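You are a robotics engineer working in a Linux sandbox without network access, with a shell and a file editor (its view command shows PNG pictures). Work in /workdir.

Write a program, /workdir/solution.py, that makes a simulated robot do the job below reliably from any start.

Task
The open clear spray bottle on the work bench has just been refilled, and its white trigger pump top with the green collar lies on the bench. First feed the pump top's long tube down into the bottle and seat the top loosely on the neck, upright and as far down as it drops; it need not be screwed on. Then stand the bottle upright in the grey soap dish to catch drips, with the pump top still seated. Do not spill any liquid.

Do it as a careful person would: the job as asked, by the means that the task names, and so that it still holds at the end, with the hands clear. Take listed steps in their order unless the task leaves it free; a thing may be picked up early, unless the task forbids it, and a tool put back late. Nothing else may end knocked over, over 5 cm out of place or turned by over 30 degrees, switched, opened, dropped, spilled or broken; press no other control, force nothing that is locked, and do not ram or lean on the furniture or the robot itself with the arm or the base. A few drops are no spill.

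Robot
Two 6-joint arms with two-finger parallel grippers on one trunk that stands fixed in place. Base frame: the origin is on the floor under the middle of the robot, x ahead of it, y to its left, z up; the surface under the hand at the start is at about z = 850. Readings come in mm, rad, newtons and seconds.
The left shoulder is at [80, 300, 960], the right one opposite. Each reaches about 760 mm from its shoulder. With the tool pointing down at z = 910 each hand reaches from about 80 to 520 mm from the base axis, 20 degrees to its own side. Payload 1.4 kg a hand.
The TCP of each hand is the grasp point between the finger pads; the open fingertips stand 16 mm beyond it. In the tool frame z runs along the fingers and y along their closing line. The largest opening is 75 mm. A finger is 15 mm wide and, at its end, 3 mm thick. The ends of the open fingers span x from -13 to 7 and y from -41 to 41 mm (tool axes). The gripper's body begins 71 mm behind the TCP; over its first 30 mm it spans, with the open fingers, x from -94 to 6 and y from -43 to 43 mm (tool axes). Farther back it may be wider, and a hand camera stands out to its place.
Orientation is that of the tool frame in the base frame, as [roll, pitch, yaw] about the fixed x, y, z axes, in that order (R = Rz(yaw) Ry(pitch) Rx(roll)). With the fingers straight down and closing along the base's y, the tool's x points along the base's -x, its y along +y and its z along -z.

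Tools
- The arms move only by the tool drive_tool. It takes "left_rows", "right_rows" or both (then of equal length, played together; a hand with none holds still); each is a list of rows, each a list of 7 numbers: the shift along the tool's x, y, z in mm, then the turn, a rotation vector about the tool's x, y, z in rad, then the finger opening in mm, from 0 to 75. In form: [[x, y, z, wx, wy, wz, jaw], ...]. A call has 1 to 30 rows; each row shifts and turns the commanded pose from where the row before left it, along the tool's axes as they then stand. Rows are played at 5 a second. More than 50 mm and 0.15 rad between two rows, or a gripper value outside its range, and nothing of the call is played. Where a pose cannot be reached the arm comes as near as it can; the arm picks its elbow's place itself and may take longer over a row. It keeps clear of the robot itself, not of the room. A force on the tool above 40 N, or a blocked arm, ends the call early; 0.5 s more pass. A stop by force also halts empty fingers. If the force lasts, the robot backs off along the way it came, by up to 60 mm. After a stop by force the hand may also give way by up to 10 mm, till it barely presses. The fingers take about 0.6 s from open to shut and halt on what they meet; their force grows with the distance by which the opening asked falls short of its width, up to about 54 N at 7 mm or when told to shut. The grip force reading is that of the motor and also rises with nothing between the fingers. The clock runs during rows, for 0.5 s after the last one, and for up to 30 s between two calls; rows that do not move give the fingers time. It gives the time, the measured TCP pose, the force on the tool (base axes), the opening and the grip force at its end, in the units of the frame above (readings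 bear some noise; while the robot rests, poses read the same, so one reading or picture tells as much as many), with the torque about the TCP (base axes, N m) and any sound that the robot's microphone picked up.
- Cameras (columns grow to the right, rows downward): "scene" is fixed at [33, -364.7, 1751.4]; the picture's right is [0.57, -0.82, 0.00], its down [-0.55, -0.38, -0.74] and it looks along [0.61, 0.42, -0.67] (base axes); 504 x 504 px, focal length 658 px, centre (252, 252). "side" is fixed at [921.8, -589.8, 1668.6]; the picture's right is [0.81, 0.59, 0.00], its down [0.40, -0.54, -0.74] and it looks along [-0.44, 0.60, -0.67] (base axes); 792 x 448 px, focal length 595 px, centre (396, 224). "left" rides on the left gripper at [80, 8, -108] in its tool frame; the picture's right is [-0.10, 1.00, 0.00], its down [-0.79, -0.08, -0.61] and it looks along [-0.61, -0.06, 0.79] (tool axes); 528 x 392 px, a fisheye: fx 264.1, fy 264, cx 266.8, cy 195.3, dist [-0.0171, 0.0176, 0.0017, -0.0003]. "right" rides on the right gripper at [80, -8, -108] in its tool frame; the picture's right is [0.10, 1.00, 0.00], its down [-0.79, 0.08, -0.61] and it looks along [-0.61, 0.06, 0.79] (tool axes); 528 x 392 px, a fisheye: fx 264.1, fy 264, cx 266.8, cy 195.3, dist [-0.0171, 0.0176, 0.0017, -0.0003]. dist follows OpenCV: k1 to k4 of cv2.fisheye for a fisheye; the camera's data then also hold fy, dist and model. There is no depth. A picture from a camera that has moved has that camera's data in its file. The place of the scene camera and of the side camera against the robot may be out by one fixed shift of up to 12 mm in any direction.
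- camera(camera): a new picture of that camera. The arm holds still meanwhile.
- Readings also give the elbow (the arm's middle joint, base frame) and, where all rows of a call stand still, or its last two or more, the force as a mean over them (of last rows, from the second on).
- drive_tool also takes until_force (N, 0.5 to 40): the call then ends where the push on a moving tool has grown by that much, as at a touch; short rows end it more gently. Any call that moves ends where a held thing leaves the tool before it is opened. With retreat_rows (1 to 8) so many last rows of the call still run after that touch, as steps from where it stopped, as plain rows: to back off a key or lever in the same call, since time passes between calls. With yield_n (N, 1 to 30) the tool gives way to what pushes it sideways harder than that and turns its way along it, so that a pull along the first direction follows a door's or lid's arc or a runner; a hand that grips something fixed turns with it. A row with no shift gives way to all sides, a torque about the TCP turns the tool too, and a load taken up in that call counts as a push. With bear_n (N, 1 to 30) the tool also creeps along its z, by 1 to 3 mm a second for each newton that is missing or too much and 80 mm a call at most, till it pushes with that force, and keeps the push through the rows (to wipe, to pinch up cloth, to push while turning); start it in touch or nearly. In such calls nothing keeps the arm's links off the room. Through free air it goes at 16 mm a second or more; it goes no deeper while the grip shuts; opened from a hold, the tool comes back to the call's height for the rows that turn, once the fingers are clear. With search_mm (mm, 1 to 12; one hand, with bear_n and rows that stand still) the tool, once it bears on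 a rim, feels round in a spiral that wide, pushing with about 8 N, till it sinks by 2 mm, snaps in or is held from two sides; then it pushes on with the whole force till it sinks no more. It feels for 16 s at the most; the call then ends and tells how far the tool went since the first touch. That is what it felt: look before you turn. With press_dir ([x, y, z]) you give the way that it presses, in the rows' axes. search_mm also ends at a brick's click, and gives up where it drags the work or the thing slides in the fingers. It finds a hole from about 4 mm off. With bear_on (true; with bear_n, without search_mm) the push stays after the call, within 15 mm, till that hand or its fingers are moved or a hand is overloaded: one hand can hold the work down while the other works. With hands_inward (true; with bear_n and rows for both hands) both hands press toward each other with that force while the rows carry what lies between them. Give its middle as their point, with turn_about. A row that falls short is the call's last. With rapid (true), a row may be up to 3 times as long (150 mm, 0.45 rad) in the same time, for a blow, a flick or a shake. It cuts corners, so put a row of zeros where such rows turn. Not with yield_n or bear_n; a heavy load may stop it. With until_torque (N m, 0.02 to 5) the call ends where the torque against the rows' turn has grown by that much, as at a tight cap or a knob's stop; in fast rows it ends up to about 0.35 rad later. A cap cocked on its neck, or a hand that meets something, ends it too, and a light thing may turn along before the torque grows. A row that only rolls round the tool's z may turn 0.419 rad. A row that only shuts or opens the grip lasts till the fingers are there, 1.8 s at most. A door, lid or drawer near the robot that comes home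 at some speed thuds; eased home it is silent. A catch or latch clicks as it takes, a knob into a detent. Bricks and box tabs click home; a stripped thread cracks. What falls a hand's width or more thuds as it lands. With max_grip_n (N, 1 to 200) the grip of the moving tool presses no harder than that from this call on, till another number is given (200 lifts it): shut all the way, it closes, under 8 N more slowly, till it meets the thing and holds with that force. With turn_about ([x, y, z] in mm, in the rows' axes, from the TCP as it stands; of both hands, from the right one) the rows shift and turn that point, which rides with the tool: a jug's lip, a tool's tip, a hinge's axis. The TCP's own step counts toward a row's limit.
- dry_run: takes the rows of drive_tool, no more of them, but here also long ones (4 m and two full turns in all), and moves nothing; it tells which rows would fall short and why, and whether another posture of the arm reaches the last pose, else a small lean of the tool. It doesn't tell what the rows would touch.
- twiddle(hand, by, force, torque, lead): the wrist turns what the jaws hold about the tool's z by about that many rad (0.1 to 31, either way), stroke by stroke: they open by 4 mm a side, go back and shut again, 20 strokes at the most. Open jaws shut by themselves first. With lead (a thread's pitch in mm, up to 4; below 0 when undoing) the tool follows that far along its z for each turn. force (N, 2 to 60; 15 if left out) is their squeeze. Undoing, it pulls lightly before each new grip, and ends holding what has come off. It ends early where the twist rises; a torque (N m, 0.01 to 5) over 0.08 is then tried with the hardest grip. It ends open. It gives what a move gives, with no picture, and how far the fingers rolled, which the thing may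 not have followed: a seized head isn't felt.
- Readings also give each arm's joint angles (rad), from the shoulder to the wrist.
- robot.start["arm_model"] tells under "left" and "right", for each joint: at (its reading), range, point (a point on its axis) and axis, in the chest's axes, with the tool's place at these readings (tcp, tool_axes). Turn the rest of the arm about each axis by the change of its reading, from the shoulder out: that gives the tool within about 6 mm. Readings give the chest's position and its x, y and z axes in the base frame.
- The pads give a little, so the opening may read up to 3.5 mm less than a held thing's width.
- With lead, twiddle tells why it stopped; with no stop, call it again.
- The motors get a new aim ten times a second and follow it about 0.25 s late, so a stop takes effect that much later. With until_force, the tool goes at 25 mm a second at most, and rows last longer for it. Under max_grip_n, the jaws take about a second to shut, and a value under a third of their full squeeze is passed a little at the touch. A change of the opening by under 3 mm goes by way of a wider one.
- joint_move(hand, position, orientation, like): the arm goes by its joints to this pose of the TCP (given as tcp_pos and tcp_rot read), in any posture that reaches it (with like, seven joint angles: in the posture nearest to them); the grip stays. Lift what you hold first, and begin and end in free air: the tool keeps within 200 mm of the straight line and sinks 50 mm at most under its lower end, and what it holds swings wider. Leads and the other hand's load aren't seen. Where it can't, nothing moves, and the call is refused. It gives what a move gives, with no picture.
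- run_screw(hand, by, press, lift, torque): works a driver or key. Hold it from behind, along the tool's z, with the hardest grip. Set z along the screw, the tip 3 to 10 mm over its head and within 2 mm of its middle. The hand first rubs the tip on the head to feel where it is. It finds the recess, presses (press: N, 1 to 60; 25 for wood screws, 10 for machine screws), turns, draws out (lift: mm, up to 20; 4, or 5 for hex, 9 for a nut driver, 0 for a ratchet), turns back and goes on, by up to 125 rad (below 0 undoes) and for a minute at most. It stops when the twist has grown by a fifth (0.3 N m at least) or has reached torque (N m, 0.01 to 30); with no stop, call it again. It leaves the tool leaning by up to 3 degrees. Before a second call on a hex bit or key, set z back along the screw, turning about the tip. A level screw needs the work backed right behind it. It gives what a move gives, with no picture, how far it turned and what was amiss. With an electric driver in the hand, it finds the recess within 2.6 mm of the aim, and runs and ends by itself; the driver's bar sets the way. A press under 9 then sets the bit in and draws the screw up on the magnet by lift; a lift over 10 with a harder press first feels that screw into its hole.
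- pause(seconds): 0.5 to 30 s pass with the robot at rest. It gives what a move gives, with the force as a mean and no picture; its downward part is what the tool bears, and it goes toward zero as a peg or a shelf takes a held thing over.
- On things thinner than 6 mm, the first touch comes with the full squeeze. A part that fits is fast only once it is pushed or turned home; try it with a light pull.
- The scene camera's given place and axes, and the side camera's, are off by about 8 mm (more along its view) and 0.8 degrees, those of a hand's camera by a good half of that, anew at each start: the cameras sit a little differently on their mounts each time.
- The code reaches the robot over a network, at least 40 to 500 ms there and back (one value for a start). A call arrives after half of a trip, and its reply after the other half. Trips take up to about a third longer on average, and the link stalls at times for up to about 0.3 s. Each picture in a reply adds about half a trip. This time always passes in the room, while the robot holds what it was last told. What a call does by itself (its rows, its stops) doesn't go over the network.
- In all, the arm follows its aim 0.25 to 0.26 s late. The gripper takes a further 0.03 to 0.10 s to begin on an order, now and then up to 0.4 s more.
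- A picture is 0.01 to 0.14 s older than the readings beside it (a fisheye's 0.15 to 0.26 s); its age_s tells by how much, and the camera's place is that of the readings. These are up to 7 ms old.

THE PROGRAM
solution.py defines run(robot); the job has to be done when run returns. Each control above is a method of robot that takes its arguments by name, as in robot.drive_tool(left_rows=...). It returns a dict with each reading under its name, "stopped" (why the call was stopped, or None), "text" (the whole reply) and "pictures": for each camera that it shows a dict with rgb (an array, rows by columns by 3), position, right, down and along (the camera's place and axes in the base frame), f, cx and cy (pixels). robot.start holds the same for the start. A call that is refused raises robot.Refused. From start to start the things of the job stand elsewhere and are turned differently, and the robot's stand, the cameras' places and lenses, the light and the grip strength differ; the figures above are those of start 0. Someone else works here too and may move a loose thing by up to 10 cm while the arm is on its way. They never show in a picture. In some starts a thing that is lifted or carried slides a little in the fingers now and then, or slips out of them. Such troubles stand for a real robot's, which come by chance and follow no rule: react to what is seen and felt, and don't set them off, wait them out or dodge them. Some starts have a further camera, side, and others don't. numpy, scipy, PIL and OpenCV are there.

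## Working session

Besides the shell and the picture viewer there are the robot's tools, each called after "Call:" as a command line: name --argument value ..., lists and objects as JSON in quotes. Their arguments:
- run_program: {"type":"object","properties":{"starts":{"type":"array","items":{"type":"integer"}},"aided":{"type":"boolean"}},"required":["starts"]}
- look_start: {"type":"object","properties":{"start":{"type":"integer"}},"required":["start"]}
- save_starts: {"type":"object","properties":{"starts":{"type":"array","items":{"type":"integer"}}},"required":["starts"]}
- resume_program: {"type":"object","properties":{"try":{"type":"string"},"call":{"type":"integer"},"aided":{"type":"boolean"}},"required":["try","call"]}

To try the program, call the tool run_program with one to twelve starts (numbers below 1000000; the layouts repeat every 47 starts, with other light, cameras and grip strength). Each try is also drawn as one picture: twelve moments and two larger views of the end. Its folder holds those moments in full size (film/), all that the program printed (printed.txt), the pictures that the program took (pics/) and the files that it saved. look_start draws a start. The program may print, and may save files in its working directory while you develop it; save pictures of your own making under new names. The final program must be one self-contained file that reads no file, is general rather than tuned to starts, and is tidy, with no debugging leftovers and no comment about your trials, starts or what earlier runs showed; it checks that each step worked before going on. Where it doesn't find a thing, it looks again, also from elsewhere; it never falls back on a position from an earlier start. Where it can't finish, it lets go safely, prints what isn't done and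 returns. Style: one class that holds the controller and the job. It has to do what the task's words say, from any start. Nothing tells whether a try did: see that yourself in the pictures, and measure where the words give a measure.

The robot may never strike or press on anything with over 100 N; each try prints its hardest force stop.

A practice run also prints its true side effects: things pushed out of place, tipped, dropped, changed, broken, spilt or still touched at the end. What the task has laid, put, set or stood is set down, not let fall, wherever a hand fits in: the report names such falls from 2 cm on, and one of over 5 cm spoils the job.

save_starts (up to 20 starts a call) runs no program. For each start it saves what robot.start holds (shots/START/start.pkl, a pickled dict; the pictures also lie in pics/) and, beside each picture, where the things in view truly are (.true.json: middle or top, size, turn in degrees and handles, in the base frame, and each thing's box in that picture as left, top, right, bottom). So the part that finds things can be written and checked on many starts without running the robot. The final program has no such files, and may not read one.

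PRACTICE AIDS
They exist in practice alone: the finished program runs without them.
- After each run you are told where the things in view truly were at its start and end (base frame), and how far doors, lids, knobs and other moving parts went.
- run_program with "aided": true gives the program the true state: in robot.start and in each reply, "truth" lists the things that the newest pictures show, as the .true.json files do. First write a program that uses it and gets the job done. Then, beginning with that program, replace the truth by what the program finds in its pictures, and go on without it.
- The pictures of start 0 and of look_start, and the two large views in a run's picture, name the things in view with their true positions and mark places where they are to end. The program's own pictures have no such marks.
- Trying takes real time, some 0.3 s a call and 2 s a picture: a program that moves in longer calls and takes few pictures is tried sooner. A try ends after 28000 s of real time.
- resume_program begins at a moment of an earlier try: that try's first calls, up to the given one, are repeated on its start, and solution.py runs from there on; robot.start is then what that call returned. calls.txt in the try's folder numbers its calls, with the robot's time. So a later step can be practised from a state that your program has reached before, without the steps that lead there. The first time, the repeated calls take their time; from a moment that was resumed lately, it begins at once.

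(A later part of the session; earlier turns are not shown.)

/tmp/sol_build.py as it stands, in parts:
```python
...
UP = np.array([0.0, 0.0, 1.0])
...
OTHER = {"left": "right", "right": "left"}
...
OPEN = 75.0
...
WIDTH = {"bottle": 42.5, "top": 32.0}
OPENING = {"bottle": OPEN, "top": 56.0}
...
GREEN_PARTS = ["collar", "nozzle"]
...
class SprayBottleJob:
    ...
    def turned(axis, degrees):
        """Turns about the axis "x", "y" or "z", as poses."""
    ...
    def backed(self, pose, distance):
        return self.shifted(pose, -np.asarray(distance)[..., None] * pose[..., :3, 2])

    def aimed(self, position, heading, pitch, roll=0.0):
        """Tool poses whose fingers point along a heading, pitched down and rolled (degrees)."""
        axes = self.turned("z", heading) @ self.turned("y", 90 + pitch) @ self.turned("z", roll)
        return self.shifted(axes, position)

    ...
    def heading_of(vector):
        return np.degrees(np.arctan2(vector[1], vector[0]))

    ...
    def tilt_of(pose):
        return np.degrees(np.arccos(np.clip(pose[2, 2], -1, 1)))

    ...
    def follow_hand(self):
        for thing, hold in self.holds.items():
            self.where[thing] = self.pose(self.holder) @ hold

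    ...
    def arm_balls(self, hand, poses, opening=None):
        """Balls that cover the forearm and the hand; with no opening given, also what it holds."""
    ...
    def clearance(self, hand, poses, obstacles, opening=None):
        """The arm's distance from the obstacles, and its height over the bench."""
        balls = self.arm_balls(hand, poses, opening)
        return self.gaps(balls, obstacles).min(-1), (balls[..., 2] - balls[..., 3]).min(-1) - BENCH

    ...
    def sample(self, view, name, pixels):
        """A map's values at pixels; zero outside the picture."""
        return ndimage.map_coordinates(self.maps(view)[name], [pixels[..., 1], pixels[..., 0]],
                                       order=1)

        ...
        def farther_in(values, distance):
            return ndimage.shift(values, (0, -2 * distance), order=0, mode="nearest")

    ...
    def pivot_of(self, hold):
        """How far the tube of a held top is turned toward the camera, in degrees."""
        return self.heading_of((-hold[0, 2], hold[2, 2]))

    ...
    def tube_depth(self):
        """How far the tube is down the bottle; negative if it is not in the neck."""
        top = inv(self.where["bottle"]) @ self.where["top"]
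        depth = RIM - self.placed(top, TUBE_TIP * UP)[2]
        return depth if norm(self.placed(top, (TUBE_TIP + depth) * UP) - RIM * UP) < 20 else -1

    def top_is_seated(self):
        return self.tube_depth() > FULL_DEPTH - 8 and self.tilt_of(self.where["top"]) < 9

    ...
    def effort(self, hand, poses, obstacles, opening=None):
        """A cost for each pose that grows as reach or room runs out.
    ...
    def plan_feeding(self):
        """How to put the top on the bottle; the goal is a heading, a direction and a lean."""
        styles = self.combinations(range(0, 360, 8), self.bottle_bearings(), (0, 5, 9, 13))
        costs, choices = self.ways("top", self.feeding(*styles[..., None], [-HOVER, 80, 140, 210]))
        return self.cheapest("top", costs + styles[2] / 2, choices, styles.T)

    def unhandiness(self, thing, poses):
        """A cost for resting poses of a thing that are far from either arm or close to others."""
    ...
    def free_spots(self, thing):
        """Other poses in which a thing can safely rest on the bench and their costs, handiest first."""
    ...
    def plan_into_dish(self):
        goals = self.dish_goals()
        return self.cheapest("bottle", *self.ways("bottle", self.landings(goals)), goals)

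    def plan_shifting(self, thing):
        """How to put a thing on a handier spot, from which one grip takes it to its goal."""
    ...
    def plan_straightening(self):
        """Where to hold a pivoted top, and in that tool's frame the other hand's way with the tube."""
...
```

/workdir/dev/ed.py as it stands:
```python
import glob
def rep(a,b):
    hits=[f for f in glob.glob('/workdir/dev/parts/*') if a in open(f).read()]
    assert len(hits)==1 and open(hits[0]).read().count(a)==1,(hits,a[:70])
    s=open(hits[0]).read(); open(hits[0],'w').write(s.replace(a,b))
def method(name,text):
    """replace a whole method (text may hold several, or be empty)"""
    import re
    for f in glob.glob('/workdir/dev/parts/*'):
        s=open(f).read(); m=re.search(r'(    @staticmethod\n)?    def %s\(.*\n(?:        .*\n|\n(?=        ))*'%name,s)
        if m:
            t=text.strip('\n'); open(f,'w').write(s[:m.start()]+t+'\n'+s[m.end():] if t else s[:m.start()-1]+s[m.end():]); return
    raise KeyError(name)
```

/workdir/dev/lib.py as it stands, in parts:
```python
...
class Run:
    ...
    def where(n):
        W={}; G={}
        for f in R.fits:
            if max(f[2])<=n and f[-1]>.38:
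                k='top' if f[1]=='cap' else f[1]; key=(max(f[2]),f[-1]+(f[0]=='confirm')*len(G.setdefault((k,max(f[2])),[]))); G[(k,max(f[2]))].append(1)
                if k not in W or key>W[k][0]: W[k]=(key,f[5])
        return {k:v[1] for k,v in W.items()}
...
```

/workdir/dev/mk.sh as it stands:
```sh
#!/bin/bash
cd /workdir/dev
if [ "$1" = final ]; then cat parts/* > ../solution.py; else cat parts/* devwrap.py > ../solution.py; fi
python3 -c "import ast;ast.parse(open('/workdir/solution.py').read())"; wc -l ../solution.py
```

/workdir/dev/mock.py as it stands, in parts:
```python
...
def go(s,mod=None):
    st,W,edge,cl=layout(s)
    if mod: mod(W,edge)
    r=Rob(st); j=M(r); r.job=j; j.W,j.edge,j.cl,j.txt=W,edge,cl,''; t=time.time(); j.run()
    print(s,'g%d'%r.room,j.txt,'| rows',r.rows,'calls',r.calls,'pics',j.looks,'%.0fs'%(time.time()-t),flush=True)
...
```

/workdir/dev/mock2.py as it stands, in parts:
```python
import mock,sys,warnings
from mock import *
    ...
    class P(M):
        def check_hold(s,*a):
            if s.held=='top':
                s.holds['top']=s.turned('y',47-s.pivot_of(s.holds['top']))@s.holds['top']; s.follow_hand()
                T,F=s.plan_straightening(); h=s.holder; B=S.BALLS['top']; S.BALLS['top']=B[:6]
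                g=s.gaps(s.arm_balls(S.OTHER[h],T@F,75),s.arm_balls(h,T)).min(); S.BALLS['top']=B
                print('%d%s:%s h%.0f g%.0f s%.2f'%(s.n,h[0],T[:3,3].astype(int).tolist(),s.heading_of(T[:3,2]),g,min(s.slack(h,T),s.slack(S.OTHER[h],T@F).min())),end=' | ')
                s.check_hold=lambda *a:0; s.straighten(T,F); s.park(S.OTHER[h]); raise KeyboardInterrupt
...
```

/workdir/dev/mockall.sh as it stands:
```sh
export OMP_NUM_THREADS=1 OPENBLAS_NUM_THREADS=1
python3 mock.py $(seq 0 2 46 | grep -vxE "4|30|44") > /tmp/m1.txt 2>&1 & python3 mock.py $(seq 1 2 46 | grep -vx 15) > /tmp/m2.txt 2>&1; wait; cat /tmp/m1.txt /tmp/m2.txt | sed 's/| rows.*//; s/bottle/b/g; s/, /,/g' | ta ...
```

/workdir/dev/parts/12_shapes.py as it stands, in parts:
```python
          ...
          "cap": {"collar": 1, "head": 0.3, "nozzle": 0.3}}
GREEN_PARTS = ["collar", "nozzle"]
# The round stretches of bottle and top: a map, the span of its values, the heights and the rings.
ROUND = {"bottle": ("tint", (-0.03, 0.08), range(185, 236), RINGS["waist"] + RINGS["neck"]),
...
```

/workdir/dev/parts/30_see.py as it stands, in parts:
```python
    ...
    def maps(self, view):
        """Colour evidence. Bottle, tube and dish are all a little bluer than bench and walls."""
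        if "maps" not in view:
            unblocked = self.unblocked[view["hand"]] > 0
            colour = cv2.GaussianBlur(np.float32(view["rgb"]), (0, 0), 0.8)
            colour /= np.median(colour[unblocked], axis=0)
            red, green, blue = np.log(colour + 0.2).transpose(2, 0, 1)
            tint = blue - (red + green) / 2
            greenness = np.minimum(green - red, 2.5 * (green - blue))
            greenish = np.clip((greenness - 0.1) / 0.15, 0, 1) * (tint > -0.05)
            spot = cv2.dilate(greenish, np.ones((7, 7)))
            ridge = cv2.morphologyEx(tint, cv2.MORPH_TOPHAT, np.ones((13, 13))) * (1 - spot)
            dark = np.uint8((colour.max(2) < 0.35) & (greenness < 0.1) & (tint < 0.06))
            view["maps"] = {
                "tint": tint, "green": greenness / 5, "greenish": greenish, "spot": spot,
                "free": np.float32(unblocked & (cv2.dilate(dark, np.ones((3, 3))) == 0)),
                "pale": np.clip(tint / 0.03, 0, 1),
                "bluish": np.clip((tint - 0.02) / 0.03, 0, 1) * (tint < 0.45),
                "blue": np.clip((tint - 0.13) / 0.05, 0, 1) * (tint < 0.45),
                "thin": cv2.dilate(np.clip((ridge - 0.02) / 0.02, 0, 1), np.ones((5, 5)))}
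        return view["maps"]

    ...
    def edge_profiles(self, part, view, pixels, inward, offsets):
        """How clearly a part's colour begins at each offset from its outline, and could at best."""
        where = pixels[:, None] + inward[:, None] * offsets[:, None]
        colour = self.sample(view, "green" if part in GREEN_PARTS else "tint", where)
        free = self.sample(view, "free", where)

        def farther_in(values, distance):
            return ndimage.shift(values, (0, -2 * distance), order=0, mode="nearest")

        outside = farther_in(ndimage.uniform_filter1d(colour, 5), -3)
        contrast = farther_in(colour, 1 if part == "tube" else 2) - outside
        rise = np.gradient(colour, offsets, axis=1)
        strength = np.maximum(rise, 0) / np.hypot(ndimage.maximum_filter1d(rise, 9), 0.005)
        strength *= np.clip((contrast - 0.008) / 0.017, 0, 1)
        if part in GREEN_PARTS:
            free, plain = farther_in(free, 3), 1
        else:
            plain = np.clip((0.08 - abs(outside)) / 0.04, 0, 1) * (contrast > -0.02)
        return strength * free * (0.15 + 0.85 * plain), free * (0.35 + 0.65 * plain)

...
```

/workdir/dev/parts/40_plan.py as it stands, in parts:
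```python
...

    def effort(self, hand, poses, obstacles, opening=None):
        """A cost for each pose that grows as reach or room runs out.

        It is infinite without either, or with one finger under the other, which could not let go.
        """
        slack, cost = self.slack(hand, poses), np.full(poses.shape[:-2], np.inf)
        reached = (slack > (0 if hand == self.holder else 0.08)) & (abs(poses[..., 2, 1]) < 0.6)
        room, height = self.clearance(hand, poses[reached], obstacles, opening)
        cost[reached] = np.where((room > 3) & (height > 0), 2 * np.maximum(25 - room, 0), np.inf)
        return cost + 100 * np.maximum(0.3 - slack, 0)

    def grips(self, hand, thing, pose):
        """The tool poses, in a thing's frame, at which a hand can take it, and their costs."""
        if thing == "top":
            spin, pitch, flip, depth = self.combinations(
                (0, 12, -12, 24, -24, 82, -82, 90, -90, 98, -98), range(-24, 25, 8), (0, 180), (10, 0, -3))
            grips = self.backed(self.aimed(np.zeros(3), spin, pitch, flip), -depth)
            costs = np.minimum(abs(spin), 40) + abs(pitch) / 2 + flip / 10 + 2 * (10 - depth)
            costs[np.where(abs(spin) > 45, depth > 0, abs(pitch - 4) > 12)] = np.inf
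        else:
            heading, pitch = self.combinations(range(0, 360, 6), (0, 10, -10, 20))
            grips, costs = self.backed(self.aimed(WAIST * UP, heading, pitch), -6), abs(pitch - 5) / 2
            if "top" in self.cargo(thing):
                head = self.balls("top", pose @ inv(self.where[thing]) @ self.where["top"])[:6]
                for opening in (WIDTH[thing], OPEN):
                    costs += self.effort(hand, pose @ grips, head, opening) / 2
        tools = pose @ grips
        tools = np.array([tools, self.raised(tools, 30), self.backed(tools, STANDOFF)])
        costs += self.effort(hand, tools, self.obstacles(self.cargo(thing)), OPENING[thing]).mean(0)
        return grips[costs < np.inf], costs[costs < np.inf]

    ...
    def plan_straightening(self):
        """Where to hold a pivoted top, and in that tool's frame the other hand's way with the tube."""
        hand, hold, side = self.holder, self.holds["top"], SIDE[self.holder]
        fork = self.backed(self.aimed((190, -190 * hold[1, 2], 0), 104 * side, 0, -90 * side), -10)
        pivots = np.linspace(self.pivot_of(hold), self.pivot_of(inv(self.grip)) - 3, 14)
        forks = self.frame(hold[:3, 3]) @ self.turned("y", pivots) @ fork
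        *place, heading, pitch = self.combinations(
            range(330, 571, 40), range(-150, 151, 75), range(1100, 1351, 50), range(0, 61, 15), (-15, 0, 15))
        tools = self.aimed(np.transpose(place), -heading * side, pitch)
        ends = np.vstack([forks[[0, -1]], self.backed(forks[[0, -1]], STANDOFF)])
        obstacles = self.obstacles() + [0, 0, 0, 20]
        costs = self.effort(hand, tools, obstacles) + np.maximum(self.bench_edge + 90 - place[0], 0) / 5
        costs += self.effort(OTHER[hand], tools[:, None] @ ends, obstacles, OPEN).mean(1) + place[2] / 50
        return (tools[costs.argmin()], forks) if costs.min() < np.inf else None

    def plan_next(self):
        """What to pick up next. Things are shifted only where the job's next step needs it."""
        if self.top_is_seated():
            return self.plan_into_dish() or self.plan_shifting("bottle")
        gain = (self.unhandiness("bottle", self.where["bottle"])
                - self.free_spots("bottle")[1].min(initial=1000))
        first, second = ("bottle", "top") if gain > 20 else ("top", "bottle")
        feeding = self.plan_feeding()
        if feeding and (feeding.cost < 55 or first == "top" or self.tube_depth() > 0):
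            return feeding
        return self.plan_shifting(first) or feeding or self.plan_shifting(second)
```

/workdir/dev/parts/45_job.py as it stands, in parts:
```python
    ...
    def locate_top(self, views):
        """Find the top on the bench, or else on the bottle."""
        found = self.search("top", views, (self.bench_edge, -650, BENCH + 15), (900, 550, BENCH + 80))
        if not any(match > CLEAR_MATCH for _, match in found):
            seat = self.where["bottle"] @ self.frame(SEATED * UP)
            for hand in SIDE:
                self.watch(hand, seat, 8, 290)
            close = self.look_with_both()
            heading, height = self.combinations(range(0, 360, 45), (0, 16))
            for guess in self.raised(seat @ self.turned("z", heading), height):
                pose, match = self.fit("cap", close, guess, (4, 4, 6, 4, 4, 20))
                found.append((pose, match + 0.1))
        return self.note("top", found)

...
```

```bash
cd /workdir/runs; ls -d */ | wc -l; cat 0[1-3]*/printed.txt | sed 's/^[a-z_]*: //' | grep -v "^[0-9\[ ]" | sort | uniq -c | sort -rn | head -30; grep -l "slipped" */printed.txt
```

```text
117
     21 the bottle, the dish and the top are not all to be seen
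     14 the bottle has slid down in the fingers
     14 it found no way there; nothing moved
     10 the dish is not seen where it was
      9 Not done: the bottle is not seen standing in the dish with its top seated.
      5 the top is not seen where it was
      3 the bottle has slipped from the fingers
      3 a move was stopped: stopped in row 7 (left hand): the arm was blocked; the commanded pose is now the measured one
      3 a move was stopped: stopped in row 4 (right hand): the arm was blocked; the commanded pose is now the measured one
      3 a move was stopped: stopped in row 4 (left hand): the arm was blocked; the commanded pose is now the measured one
      2 the bottle is not seen where it was
      2 the bottle does not come down in the dish
      2 a move was stopped: stopped in row 2 (right hand): the arm was blocked; the commanded pose is now the measured one
      2 a move was stopped: stopped in row 2 (left hand): the arm was blocked; the commanded pose is now the measured one
      1 up 189.8 [673.7, -111.3, 1064.5] lag [-2.2 -0.9 50.8] [-0.9, -0.2, -4.7] 40.8 17.3
      1 up 188.7 [672.9, -111.8, 1061.7] lag [-1.4 -0.4 49.6] [0.1, 0.6, -4.8] 40.8 17.1
      1 up 187.6 [672.8, -111.8, 1057.7] lag [-1.3 -0.4 49.6] [0.1, 0.2, -5.1] 40.8 17.0
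      1 up 186.5 [672.9, -111.1, 1053.1] lag [-1.4 -1.1 50.2] [-1.0, -1.2, -6.0] 40.8 16.8
      1 up 185.4 [671.9, -111.8, 1048.8] lag [-0.4 -0.4 50.5] [-0.4, -0.1, -5.5] 40.8 16.7
      1 up 184.2 [671.8, -112.4, 1048.7] lag [-0.3  0.2 46.6] [-1.4, -0.4, -5.1] 40.8 17.1
      1 up 183.2 [671.0, -112.2, 1047.3] lag [ 0.5  0.  44. ] [-2.0, -1.2, -4.9] 40.8 17.1
      1 up 182.1 [671.0, -112.3, 1048.3] lag [ 0.5  0.1 39. ] [-2.1, -0.4, -3.1] 40.8 16.4
      1 the tube does not go down
      1 the top has turned too far in the fingers
      1 the top has turned in the fingers
      1 the fingers do not get round the top
      1 the fingers did not close on the top
      1 the fingers did not close on the bottle
      1 slow False rot 6.7 200.9 1063.0 lag 49 -5.6
      1 right rest 33 (11,13,5,0):50 (11,13,5,0):48 (13,14,7,0):45 (13,14,7):46 (13,14,7,0,0,0):48 (20,20,0):48 (20,20,0,0):44 (30,0):44 (30,0,0,0):45 (6,6,6,6,6,6,0):44 (4,4,4,4,4,4,4,4,4,0):43 (13,14,12,-5,-7):36 (12,12,12,12,0):42 (15,15,15,15,15,0,0):31
014_start17/printed.txt
015_start12/printed.txt
015_start6/printed.txt
```

```bash
cd /workdir/dev; cat > /tmp/e1.py <<'EOF'
from ed import *
# 1 dish map
rep('''                "tint": tint, "green": greenness / 5, "greenish": greenish, "spot": spot,
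''','''                "tint": tint, "green": greenness / 5, "greenish": greenish, "spot": spot,
                "dusky": tint - 0.04 * (green - 0.18),
''')
rep('''GREEN_PARTS = ["collar", "nozzle"]
''','''# The map in which a part's edges are looked for, where it is not the tint.
EDGE_MAPS = {"collar": "green", "nozzle": "green", "dish": "dusky"}
''')
rep('''        colour = self.sample(view, "green" if part in GREEN_PARTS else "tint", where)
        free = self.sample(view, "free", where)
''','''        name = EDGE_MAPS.get(part, "tint")
        colour, free = self.sample(view, name, where), self.sample(view, "free", where)
''')
rep('''        if part in GREEN_PARTS:
            free, plain = farther_in(free, 3), 1
        else:
            plain = np.clip((0.08 - abs(outside)) / 0.04, 0, 1) * (contrast > -0.02)
''','''        if name == "green":
            free, plain = farther_in(free, 3), 1
        else:
            free = farther_in(free, -3 if name == "dusky" else 0)
            plain = np.clip((0.08 - abs(outside)) / 0.04, 0, 1) * (contrast > -0.02)
''')
# 3 side grips
rep('''                (0, 12, -12, 24, -24, 82, -82, 90, -90, 98, -98), range(-24, 25, 8), (0, 180), (10, 0, -3))
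            grips = self.backed(self.aimed(np.zeros(3), spin, pitch, flip), -depth)
            costs = np.minimum(abs(spin), 40) + abs(pitch) / 2 + flip / 10 + 2 * (10 - depth)
            costs[np.where(abs(spin) > 45, depth > 0, abs(pitch - 4) > 12)] = np.inf
''','''                np.r_[-24:25:12, 74:107:8, -106:-73:8], range(-24, 17, 8), (0, 180), (10, 0, -3, -6))
            sideways = abs(spin) > 45
            grips = self.backed(self.aimed(np.outer(-2 * sideways, UP), spin, pitch, flip), -depth)
            costs = np.minimum(abs(spin), 40) + abs(pitch) / 2 + flip / 10 + 2 * (10 - depth)
            hits_head = (depth > 0) | (pitch > 0) & (flip == 0)
            costs[np.where(sideways, hits_head, (depth < -3) | (pitch < -8))] = np.inf
''')
EOF
PYTHONPATH=. python3 /tmp/e1.py; grep -n "GREEN_PARTS" -r parts *.py | head; grep -n "OPENING\|opening_for" -r parts
```

```text
t40.py:7:    s=src.replace('"green" if part in GREEN_PARTS else "tint"','"green" if part in GREEN_PARTS else "dusky" if part=="dish" else "tint"')
parts/40_plan.py:47:        costs += self.effort(hand, tools, self.obstacles(self.cargo(thing)), OPENING[thing]).mean(0)
parts/40_plan.py:61:            tables.append(costs + self.effort(hand, tools, obstacles, OPENING[thing]).mean(2))
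parts/12_shapes.py:12:OPENING = {"bottle": OPEN, "top": 56.0}
parts/45_job.py:93:    def opening_for(self, thing, hold):
parts/45_job.py:95:        return 43.0 if thing == "top" and abs(hold[1, 0]) > 0.7 else OPENING[thing]
parts/45_job.py:103:        self.jaw[hand] = self.opening_for(thing, inv(grip))
parts/45_job.py:121:        hand, opening = self.holder, self.opening_for(self.held, self.holds[self.held])
```

```bash
cd /workdir/dev; cat > /tmp/e2.py <<'EOF'
from ed import *
rep('''OPENING = {"bottle": OPEN, "top": 56.0}''','''OPENING = {"bottle": OPEN, "top": 43.0}''')
method('opening_for','''
    @staticmethod
    def opening_for(thing, hold):
        """Taken from behind, the top leaves the fingers more room than taken from its side."""
        return 56.0 if thing == "top" and abs(hold[1, 0]) < 0.7 else OPENING[thing]
''')
rep('''range(1100, 1351, 50), range(0, 61, 15), (-15, 0, 15))''','''range(1100, 1351, 50), range(0, 61, 15),
            range(-60, 0, 15))''')
rep('''        return (tools[costs.argmin()], forks) if costs.min() < np.inf else None
''','''        for tool in tools[(costs - pitch / 5).argsort()[:(costs < np.inf).sum()]]:
            holding_arm = self.arm_balls(hand, tool, WIDTH["top"])
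            if self.clearance(OTHER[hand], tool @ ends, holding_arm, OPEN)[0].min() > 3:
                return tool, forks
        return None
''')
method('plan_next','''
    def plan_next(self):
        """What to pick up next. Things are shifted only where the job's next step needs it."""
        if self.top_is_seated():
            return self.plan_into_dish() or self.plan_shifting("bottle")
        bottle, feeding = self.where["bottle"], self.plan_feeding()
        if feeding and (feeding.cost < 55 or self.tube_depth() > 0):
            return feeding
        if self.unhandiness("bottle", bottle) > self.free_spots("bottle")[1].min(initial=1000) + 20:
            return self.plan_shifting("bottle") or feeding or self.plan_shifting("top")
        plan = feeding or self.plan_shifting("top")
        in_the_way = norm((self.where["top"] - bottle)[:2, 3]) < 170
        return self.plan_shifting("bottle") if in_the_way and not plan else plan
''')
EOF
PYTHONPATH=. python3 /tmp/e2.py
grep -h "locate_top True" ../runs/03[14]*/dbg.txt ../runs/02[45]*/dbg.txt | grep -v "depth -1" | sed 's/.* q //' | python3 -c "
import sys,numpy as np
m=[max(map(float,l.split())) for l in sys.stdin]; print(np.sort(m))"
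sed -i "s/s.turned('y',47-/s.turned('y',int(os.environ.get('PIV',47))-/" mock2.py; sed -i 's/^import mock,sys,warnings/import mock,sys,warnings,os/' mock2.py
export OMP_NUM_THREADS=1 OPENBLAS_NUM_THREADS=1
(time PIV=60 python3 mock2.py pivot 0 3 7 11 16 20 27 28 32 36 41 > /tmp/p1.txt 2>&1) 2>&1 | grep real & (PIV=35 python3 mock2.py pivot 1 2 5 6 8 9 10 12 13 14 17 > /tmp/p2.txt 2>&1); wait; tail -c 1500 /tmp/p1.txt; echo; tail -c 1500 /tmp/p2.txt
```

```text
[0.65 0.65 0.67 0.68 0.68 0.68 0.68 0.68 0.69 0.69 0.69 0.69 0.69 0.7
 0.7  0.7  0.7  0.7  0.7  0.7  0.7  0.71 0.71 0.71 0.71 0.71 0.71 0.71
 0.72 0.72 0.72 0.72 0.72 0.72 0.72 0.72 0.72 0.72 0.72 0.72 0.73 0.73
 0.73 0.73 0.73 0.73 0.73 0.73 0.73 0.74 0.74 0.74 0.74 0.74 0.74 0.74
 0.74 0.74 0.74 0.75 0.75 0.75 0.75 0.75 0.76 0.76 0.76 0.77 0.77 0.77
 0.77 0.77 0.77 0.77 0.78 0.78 0.78 0.78 0.78 0.8  0.8  0.8  0.83 0.83
 0.83]
real	0m1.918s
0r:[530, -150, 1200] h30 g13 s0.31 | Traceback (most recent call last):
  File "/workdir/dev/mock2.py", line 18, in <module>
    try: go(s)
         ~~^^^
  File "/workdir/dev/mock.py", line 60, in go
    r=Rob(st); j=M(r); r.job=j; j.W,j.edge,j.cl,j.txt=W,edge,cl,''; t=time.time(); j.run()
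                                                                                   ~~~~~^^
  File "/tmp/sol_build.py", line 1479, in run
    if not self.attempt(self.work):
           ~~~~~~~~~~~~^^^^^^^^^^^
  File "/tmp/sol_build.py", line 1457, in attempt
    return step(*arguments)
  File "/tmp/sol_build.py", line 1467, in work
    done = self.attempt(self.advance)
  File "/tmp/sol_build.py", line 1457, in attempt
    return step(*arguments)
  File "/tmp/sol_build.py", line 1433, in advance
    self.place_top()
    ~~~~~~~~~~~~~~^^
  File "/tmp/sol_build.py", line 1341, in place_top
    self.check_hold(self.look_with_both())
    ~~~~~~~~~~~~~~~^^^^^^^^^^^^^^^^^^^^^^^
  File "/workdir/dev/mock2.py", line 11, in check_hold
    T,F=s.plan_straightening(); h=s.holder; B=S.BALLS['top']; S.BALLS['top']=B[:6]
    ^^^
TypeError: cannot unpack non-iterable NoneType object

1r:[570, -150, 1200] h45 g15 s0.46 | 2r:[490, -75, 1250] h60 g15 s0.42 | 5r:[570, 0, 1250] h45 g14 s0.45 | 6r:[490, -150, 1250] h45 g15 s0.43 | 8r:[570, 0, 1250] h60 g14 s0.39 | 9r:[530, 0, 1250] h45 g13 s0.40 | 10r:[490, 0, 1250] h45 g14 s0.35 | 12r:[490, 0, 1350] h45 g13 s0.35 | 13r:[530, -150, 1250] h45 g15 s0.50 | 14r:[570, -150, 1200] h45 g16 s0.49 | 17r:[490, 0, 1350] h15 g15 s0.31 | 
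```

```bash
cd /workdir/dev; cat > /tmp/e3.py <<'EOF'
from ed import *
rep('''                found.append((pose, match + 0.1))
''','''                if match > 0.5:
                    found.append((pose, match + 0.1))
''')
EOF
PYTHONPATH=. python3 /tmp/e3.py
cat > t42.py <<'EOF'
import mock,sys,warnings,os
from mock import *
from numpy.linalg import inv
warnings.simplefilter('ignore')
class P(M):
    def check_hold(s,*a):
        if s.held=='top':
            out=[]
            for piv in (20,35,47,55,60,65,72):
                s.holds['top']=s.turned('y',piv-s.pivot_of(s.holds['top']))@s.holds['top']; s.follow_hand()
                cl=s.clearance; n=[]
                def c(h,p,o,op=None):
                    r=cl(h,p,o,op)
                    if len(p)==4: n.append(r[0].min())
                    return r
                s.clearance=c; r=s.plan_straightening(); del s.clearance
                out.append('%d:%s'%(piv,'p%.0f'%(90-s.tilt_of(r[0])) if r else 'NONE(%d,%.0f)'%(len(n),max(n,default=0))))
            print(s.n,s.holder,'spin %.0f'%s.heading_of(s.grip[:3,2]),*out); raise KeyboardInterrupt
mock.M=P
for s in map(int,sys.argv[1:]):
    P.n=s
    try: go(s)
    except KeyboardInterrupt: pass
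EOF
python3 t42.py 0 3 7 11 16 20 27 28 32 36 41
```

```text
0 right spin 12 20:p15 35:p15 47:p15 55:p30 60:p30 65:p30 72:NONE(0,0)
3 right spin 12 20:p15 35:p15 47:p15 55:NONE(0,0) 60:NONE(0,0) 65:NONE(0,0) 72:NONE(0,0)
7 right spin 12 20:p15 35:p15 47:p15 55:p30 60:p30 65:p30 72:NONE(0,0)
11 right spin 12 20:p30 35:p15 47:p15 55:p30 60:p30 65:p30 72:NONE(0,0)
16 right spin 12 20:p15 35:p15 47:p15 55:p30 60:p30 65:p30 72:NONE(0,0)
20 right spin 12 20:p15 35:p15 47:p15 55:p30 60:p30 65:p30 72:NONE(0,0)
27 right spin -90 20:NONE(0,0) 35:NONE(0,0) 47:NONE(0,0) 55:NONE(0,0) 60:NONE(0,0) 65:NONE(0,0) 72:NONE(0,0)
28 right spin 12 20:p15 35:p15 47:p15 55:NONE(0,0) 60:NONE(0,0) 65:NONE(0,0) 72:NONE(0,0)
32 right spin 12 20:p15 35:p15 47:p15 55:NONE(0,0) 60:NONE(0,0) 65:NONE(0,0) 72:NONE(0,0)
36 right spin 12 20:p15 35:p15 47:p15 55:NONE(0,0) 60:NONE(0,0) 65:NONE(0,0) 72:NONE(0,0)
41 right spin 0 20:p15 35:p15 47:p15 55:p30 60:p30 65:p30 72:NONE(0,0)
```

```bash
cd /workdir/dev; cat > /tmp/e4.py <<'EOF'
from ed import *
rep('''    def effort(self, hand, poses, obstacles, opening=None):''','''    def effort(self, hand, poses, obstacles, opening=None, slant=0.6):''')
rep('''(abs(poses[..., 2, 1]) < 0.6)''','''(abs(poses[..., 2, 1]) < slant)''')
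rep('''        costs = self.effort(hand, tools, obstacles) + np.maximum(self.bench_edge + 90 - place[0], 0) / 5
        costs += self.effort(OTHER[hand], tools[:, None] @ ends, obstacles, OPEN).mean(1) + place[2] / 50
        for tool in tools[(costs - pitch / 5).argsort()[:(costs < np.inf).sum()]]:
''','''        costs = np.maximum(self.bench_edge + 90 - place[0], 0) / 5 + place[2] / 50 - pitch / 5
        costs += self.effort(hand, tools, obstacles)
        costs += self.effort(OTHER[hand], tools[:, None] @ ends, obstacles, OPEN, slant=0.9).mean(1)
        for tool in tools[costs.argsort()[:(costs < np.inf).sum()]]:
''')
EOF
PYTHONPATH=. python3 /tmp/e4.py; python3 t42.py 0 3 7 11 16 20 28 32 36 41
```

```text
0 right spin 12 20:p15 35:p15 47:p15 55:p15 60:p15 65:p15 72:NONE(792,-1)
3 right spin 12 20:p15 35:p15 47:p15 55:p15 60:p15 65:p15 72:NONE(653,-1)
7 right spin 12 20:p15 35:p15 47:p15 55:p15 60:p15 65:p15 72:NONE(784,-1)
11 right spin 12 20:p30 35:p15 47:p15 55:p15 60:p15 65:p15 72:NONE(377,-1)
16 right spin 12 20:p15 35:p15 47:p15 55:p15 60:p15 65:p15 72:NONE(786,-1)
20 right spin 12 20:p15 35:p15 47:p15 55:p15 60:p15 65:p15 72:NONE(619,-1)
28 right spin 12 20:p15 35:p15 47:p15 55:p15 60:p15 65:p15 72:NONE(470,-1)
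32 right spin 12 20:p15 35:p15 47:p15 55:p15 60:p15 65:p15 72:NONE(470,-1)
36 right spin 12 20:p15 35:p15 47:p15 55:p15 60:p15 65:p15 72:NONE(654,-1)
41 right spin 0 20:p15 35:p15 47:p15 55:p15 60:p15 65:p15 72:NONE(680,-1)
```

```bash
cd /workdir/dev; bash mockall.sh; python3 mock2.py side 0 1 2 3 5 6 7 8 9 10 11 12 2>&1 | cut -c1-200
```

```text
0 g54  c36 r:top(12,-8) feed[0,12,13] ang51 c80 r:b(-1,0) aside[500.  -0.] c26 r:b(15,-10) 
2 g41  c19 r:top(0,0) feed[16,16,13] ang67 c10 r:b(-9,-10) 
6 g35  c64 l:b(-66,0) aside[590.   0.] c41 r:top(12,0) feed[16,30,13] ang73 c13 l:b(-48,0) 
8 g43  c30 r:top(12,8) feed[0,15,13] ang66 c21 r:b(-38,0) 
10 g33  c25 r:top(0,8) feed[24,23,9] ang78 c10 l:b(-13,-10) 
12 g31  c60 r:b(31,0) aside[470.  -0.] c42 r:top(12,16) feed[24,36,13] ang87 c16 l:b(-24,0) 
14 g34  c48 r:top(12,-8) feed[8,16,13] ang68 c14 r:b(52,-10) 
16 g33  c25 r:top(12,0) feed[352,3,5] ang66 c12 r:b(-5,0) 
18 g45  c38 r:top(0,8) feed[16,17,13] ang67 c11 r:b(-7,-10) 
20 g35  c28 r:top(12,0) feed[32,26,13] ang81 c12 r:b(47,-10) 
22 g46  c30 r:top(12,0) feed[16,19,13] ang79 c10 l:b(-22,-10) 
24 g46  c33 r:top(12,0) feed[16,25,13] ang72 c11 l:b(-49,-10) 
26 g46  c23 r:top(12,0) feed[8,19,9] ang73 c13 r:b(66,0) 
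28 g33  c49 l:b(-28,0) aside[570.   0.] c43 r:top(12,8) feed[16,30,13] ang73 c12 l:b(18,0) 
32 g33  c46 r:b(11,0) aside[570.  -0.] c44 r:top(12,8) feed[16,30,13] ang73 c12 l:b(-9,-10) 
34 g45  c41 r:top(12,16) feed[8,22,13] ang74 c10 l:b(1,-10) 
36 g39  c53 r:top(12,8) feed[8,18,9] ang75 c10 l:b(-8,-10) 
38 g33  c19 r:top(0,0) feed[16,16,13] ang56 c11 r:b(28,-10) 
40 g48  c54 r:top(24,-8) feed[0,23,13] ang67 c17 l:b(-16,-10) 
42 g35  c25 r:top(12,0) feed[8,27,13] ang67 c11 l:b(-35,-10) 
46 g46  c26 r:top(0,8) feed[16,14,13] ang60 c12 r:b(43,-10) 
1 g33  c19 r:top(0,0) feed[8,8,9] ang65 c15 r:b(40,-10) 
3 g46  c43 r:top(12,8) feed[8,20,13] ang70 c10 l:b(-8,-10) 
5 g46  c33 r:top(12,8) feed[0,11,9] ang70 c12 r:b(1,0) 
7 g33  c35 r:top(12,0) feed[0,15,13] ang61 c10 r:b(-18,-10) 
9 g46  c68 r:b(33,0) aside[570. -90.] c35 r:top(0,16) feed[24,22,13] ang66 c12 r:b(27,0) 
11 g35  c81 r:b(12,0) aside[480.  30.] c22 r:top(12,0) feed[24,38,5] ang84 c13 r:b(81,0) 
13 g47  c23 r:top(12,0) feed[0,11,9] ang59 c12 r:b(3,0) 
17 g35  c45 r:b(18,0) aside[470.  60.] c23 r:top(12,0) feed[32,41,5] ang89 c16 l:b(12,0) 
19 g33  c53 r:b(21,0) aside[470. -30.] c33 r:top(12,8) feed[16,33,9] ang82 c12 l:b(6,0) 
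21 g37  c22 r:top(0,0) feed[24,20,13] ang71 c10 r:b(36,-10) 
23 g35  c44 r:top(12,0) feed[24,35,13] ang75 c53 l:b(19,0) aside[510.   0.] c22 l:b(-15,-10) 
25 g46  c30 r:top(12,0) feed[8,17,13] ang59 c31 l:b(-33,-10) 
27 g41  c73 r:b(29,0) aside[470.  60.] c179 r:top(-90,16) aside[ 470. -120.] c77 r:top(-90,0) feed[128,41,5] ang83 c28 r:b(42,-10) 
29 g46  c33 r:top(12,0) feed[8,19,13] ang69 c26 l:b(-27,-10) 
31 g35  c71 r:b(18,0) aside[470. 120.] c27 r:top(12,0) feed[32,46,9] ang83 c13 l:b(18,0) 
33 g47  c30 r:top(12,0) feed[0,11,13] ang64 c51 r:b(4,0) aside[500.  -0.] c12 l:b(3,0) 
35 g33  c41 r:b(47,0) aside[560.   0.] c35 r:top(0,8) feed[32,31,13] ang78 c14 l:b(-39,0) 
37 g33  c45 r:top(12,-8) feed[0,15,13] ang60 c43 r:b(57,-10) 
39 g46  c28 r:top(0,8) feed[24,21,13] ang73 c11 l:b(-40,-10) 
41 g35  c14 r:top(0,0) feed[24,19,5] ang72 c12 l:b(-39,0) 
43 g34  c32 r:top(12,0) feed[16,27,13] ang62 c10 l:b(15,-10) 
45 g35  c23 r:top(12,0) feed[16,24,9] ang68 c23 r:b(73,0) 
  side 90 [ 522. -289.] -122 0 g41  c53 r:bottle(-1,0) aside[500.  -0.] c207 r:top(-90,16) aside[ 470. -180.] c72 r:top(-90,0) feed[120, 34, 5] ang79 c42 l:bottle(-60,-10) | rows 929 calls 132 pics 10
  side -90 [ 442. -177.] -115 1 g44  c59 r:bottle(-8,0) aside[470.  90.] c178 r:top(82,8) aside[470. -90.] c78 r:top(82,0) feed[336, 44, 9] ang100 c14 l:bottle(15,0) | rows 928 calls 131 pics 104 4s
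  side 90 [ 417. -236.] -68 2 g34  c26 r:bottle(-33,0) aside[470. -30.] c70 r:top(-90,0) feed[120, -39, 0] ang84 c12 r:bottle(57,0) | rows 717 calls 103 pics 86 3s
  side -90 [ 493. -155.] -95 3 g43  c83 r:top(90,0) feed[280, 20, 13] ang60 c10 l:bottle(-32,-10) | rows 587 calls 79 pics 70 1s
  side -90 [ 497. -258.] -98 5 g46  c62 r:bottle(31,0) aside[470.   0.] c72 r:top(90,0) feed[288, 36, 5] ang69 c12 l:bottle(-75,0) | rows 756 calls 113 pics 94 3s
  side 90 [ 468. -159.] -65 6 g34  c26 r:bottle(-24,0) aside[530.   0.] c78 r:top(-82,0) feed[112, 33, 5] ang78 c20 r:bottle(30,-10) | rows 746 calls 109 pics 86 3s
  side -90 [ 558. -190.] -71 7 g28  c63 r:bottle(-18,0) aside[470. 120.] c86 r:top(106,-8) feed[304, 46, 5] ang89 c12 l:bottle(-57,0) | rows 760 calls 112 pics 90 3s
  side 90 [ 484. -116.] -103 8 g33  c77 r:bottle(16,0) aside[620. -60.] c172 r:top(-82,0) aside[470. -90.] c80 r:top(-90,0) feed[120, 23, 13] ang78 c11 r:bottle(54,-10) | rows 867 calls 124 pics 100 5
  side -90 [ 492. -137.] -83 9 g35  c76 r:bottle(-21,0) aside[600. -60.] c79 r:top(90,0) feed[296, 24, 9] ang65 c12 l:bottle(-3,0) | rows 712 calls 101 pics 86 3s
  side 90 [ 484. -186.] -67 10 g32  c23 l:bottle(-37,0) aside[530.   0.] c78 r:top(-82,0) feed[112, 33, 5] ang78 c17 r:bottle(51,-10) | rows 702 calls 101 pics 86 3s
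  side -90 [ 465. -218.] -83 11 g32  c68 r:bottle(12,0) aside[570. -30.] c74 r:top(90,0) feed[304, 28, 9] ang82 c12 l:bottle(-51,0) | rows 718 calls 104 pics 86 3s
  side 90 [528. -69.] -112 12 g41  c46 r:bottle(19,0) aside[470.  60.] c205 r:top(-82,16) aside[470. -90.] c96 l:top(-74,0) feed[32, -30, 0] ang98 c21 l:bottle(-36,0) | rows 962 calls 141 pics 108 4s
```

```bash
cd /workdir/dev; ./mk.sh; cp -r parts old/parts_035; python3 -c "
print([(n,n%47) for n in (1186,952,2001,2033,2077,2124,2172,2228,2287,2336,2385,2437)])"
```

```text
1570 ../solution.py
[(1186, 11), (952, 12), (2001, 27), (2033, 12), (2077, 9), (2124, 9), (2172, 10), (2228, 19), (2287, 31), (2336, 33), (2385, 35), (2437, 40)]
```

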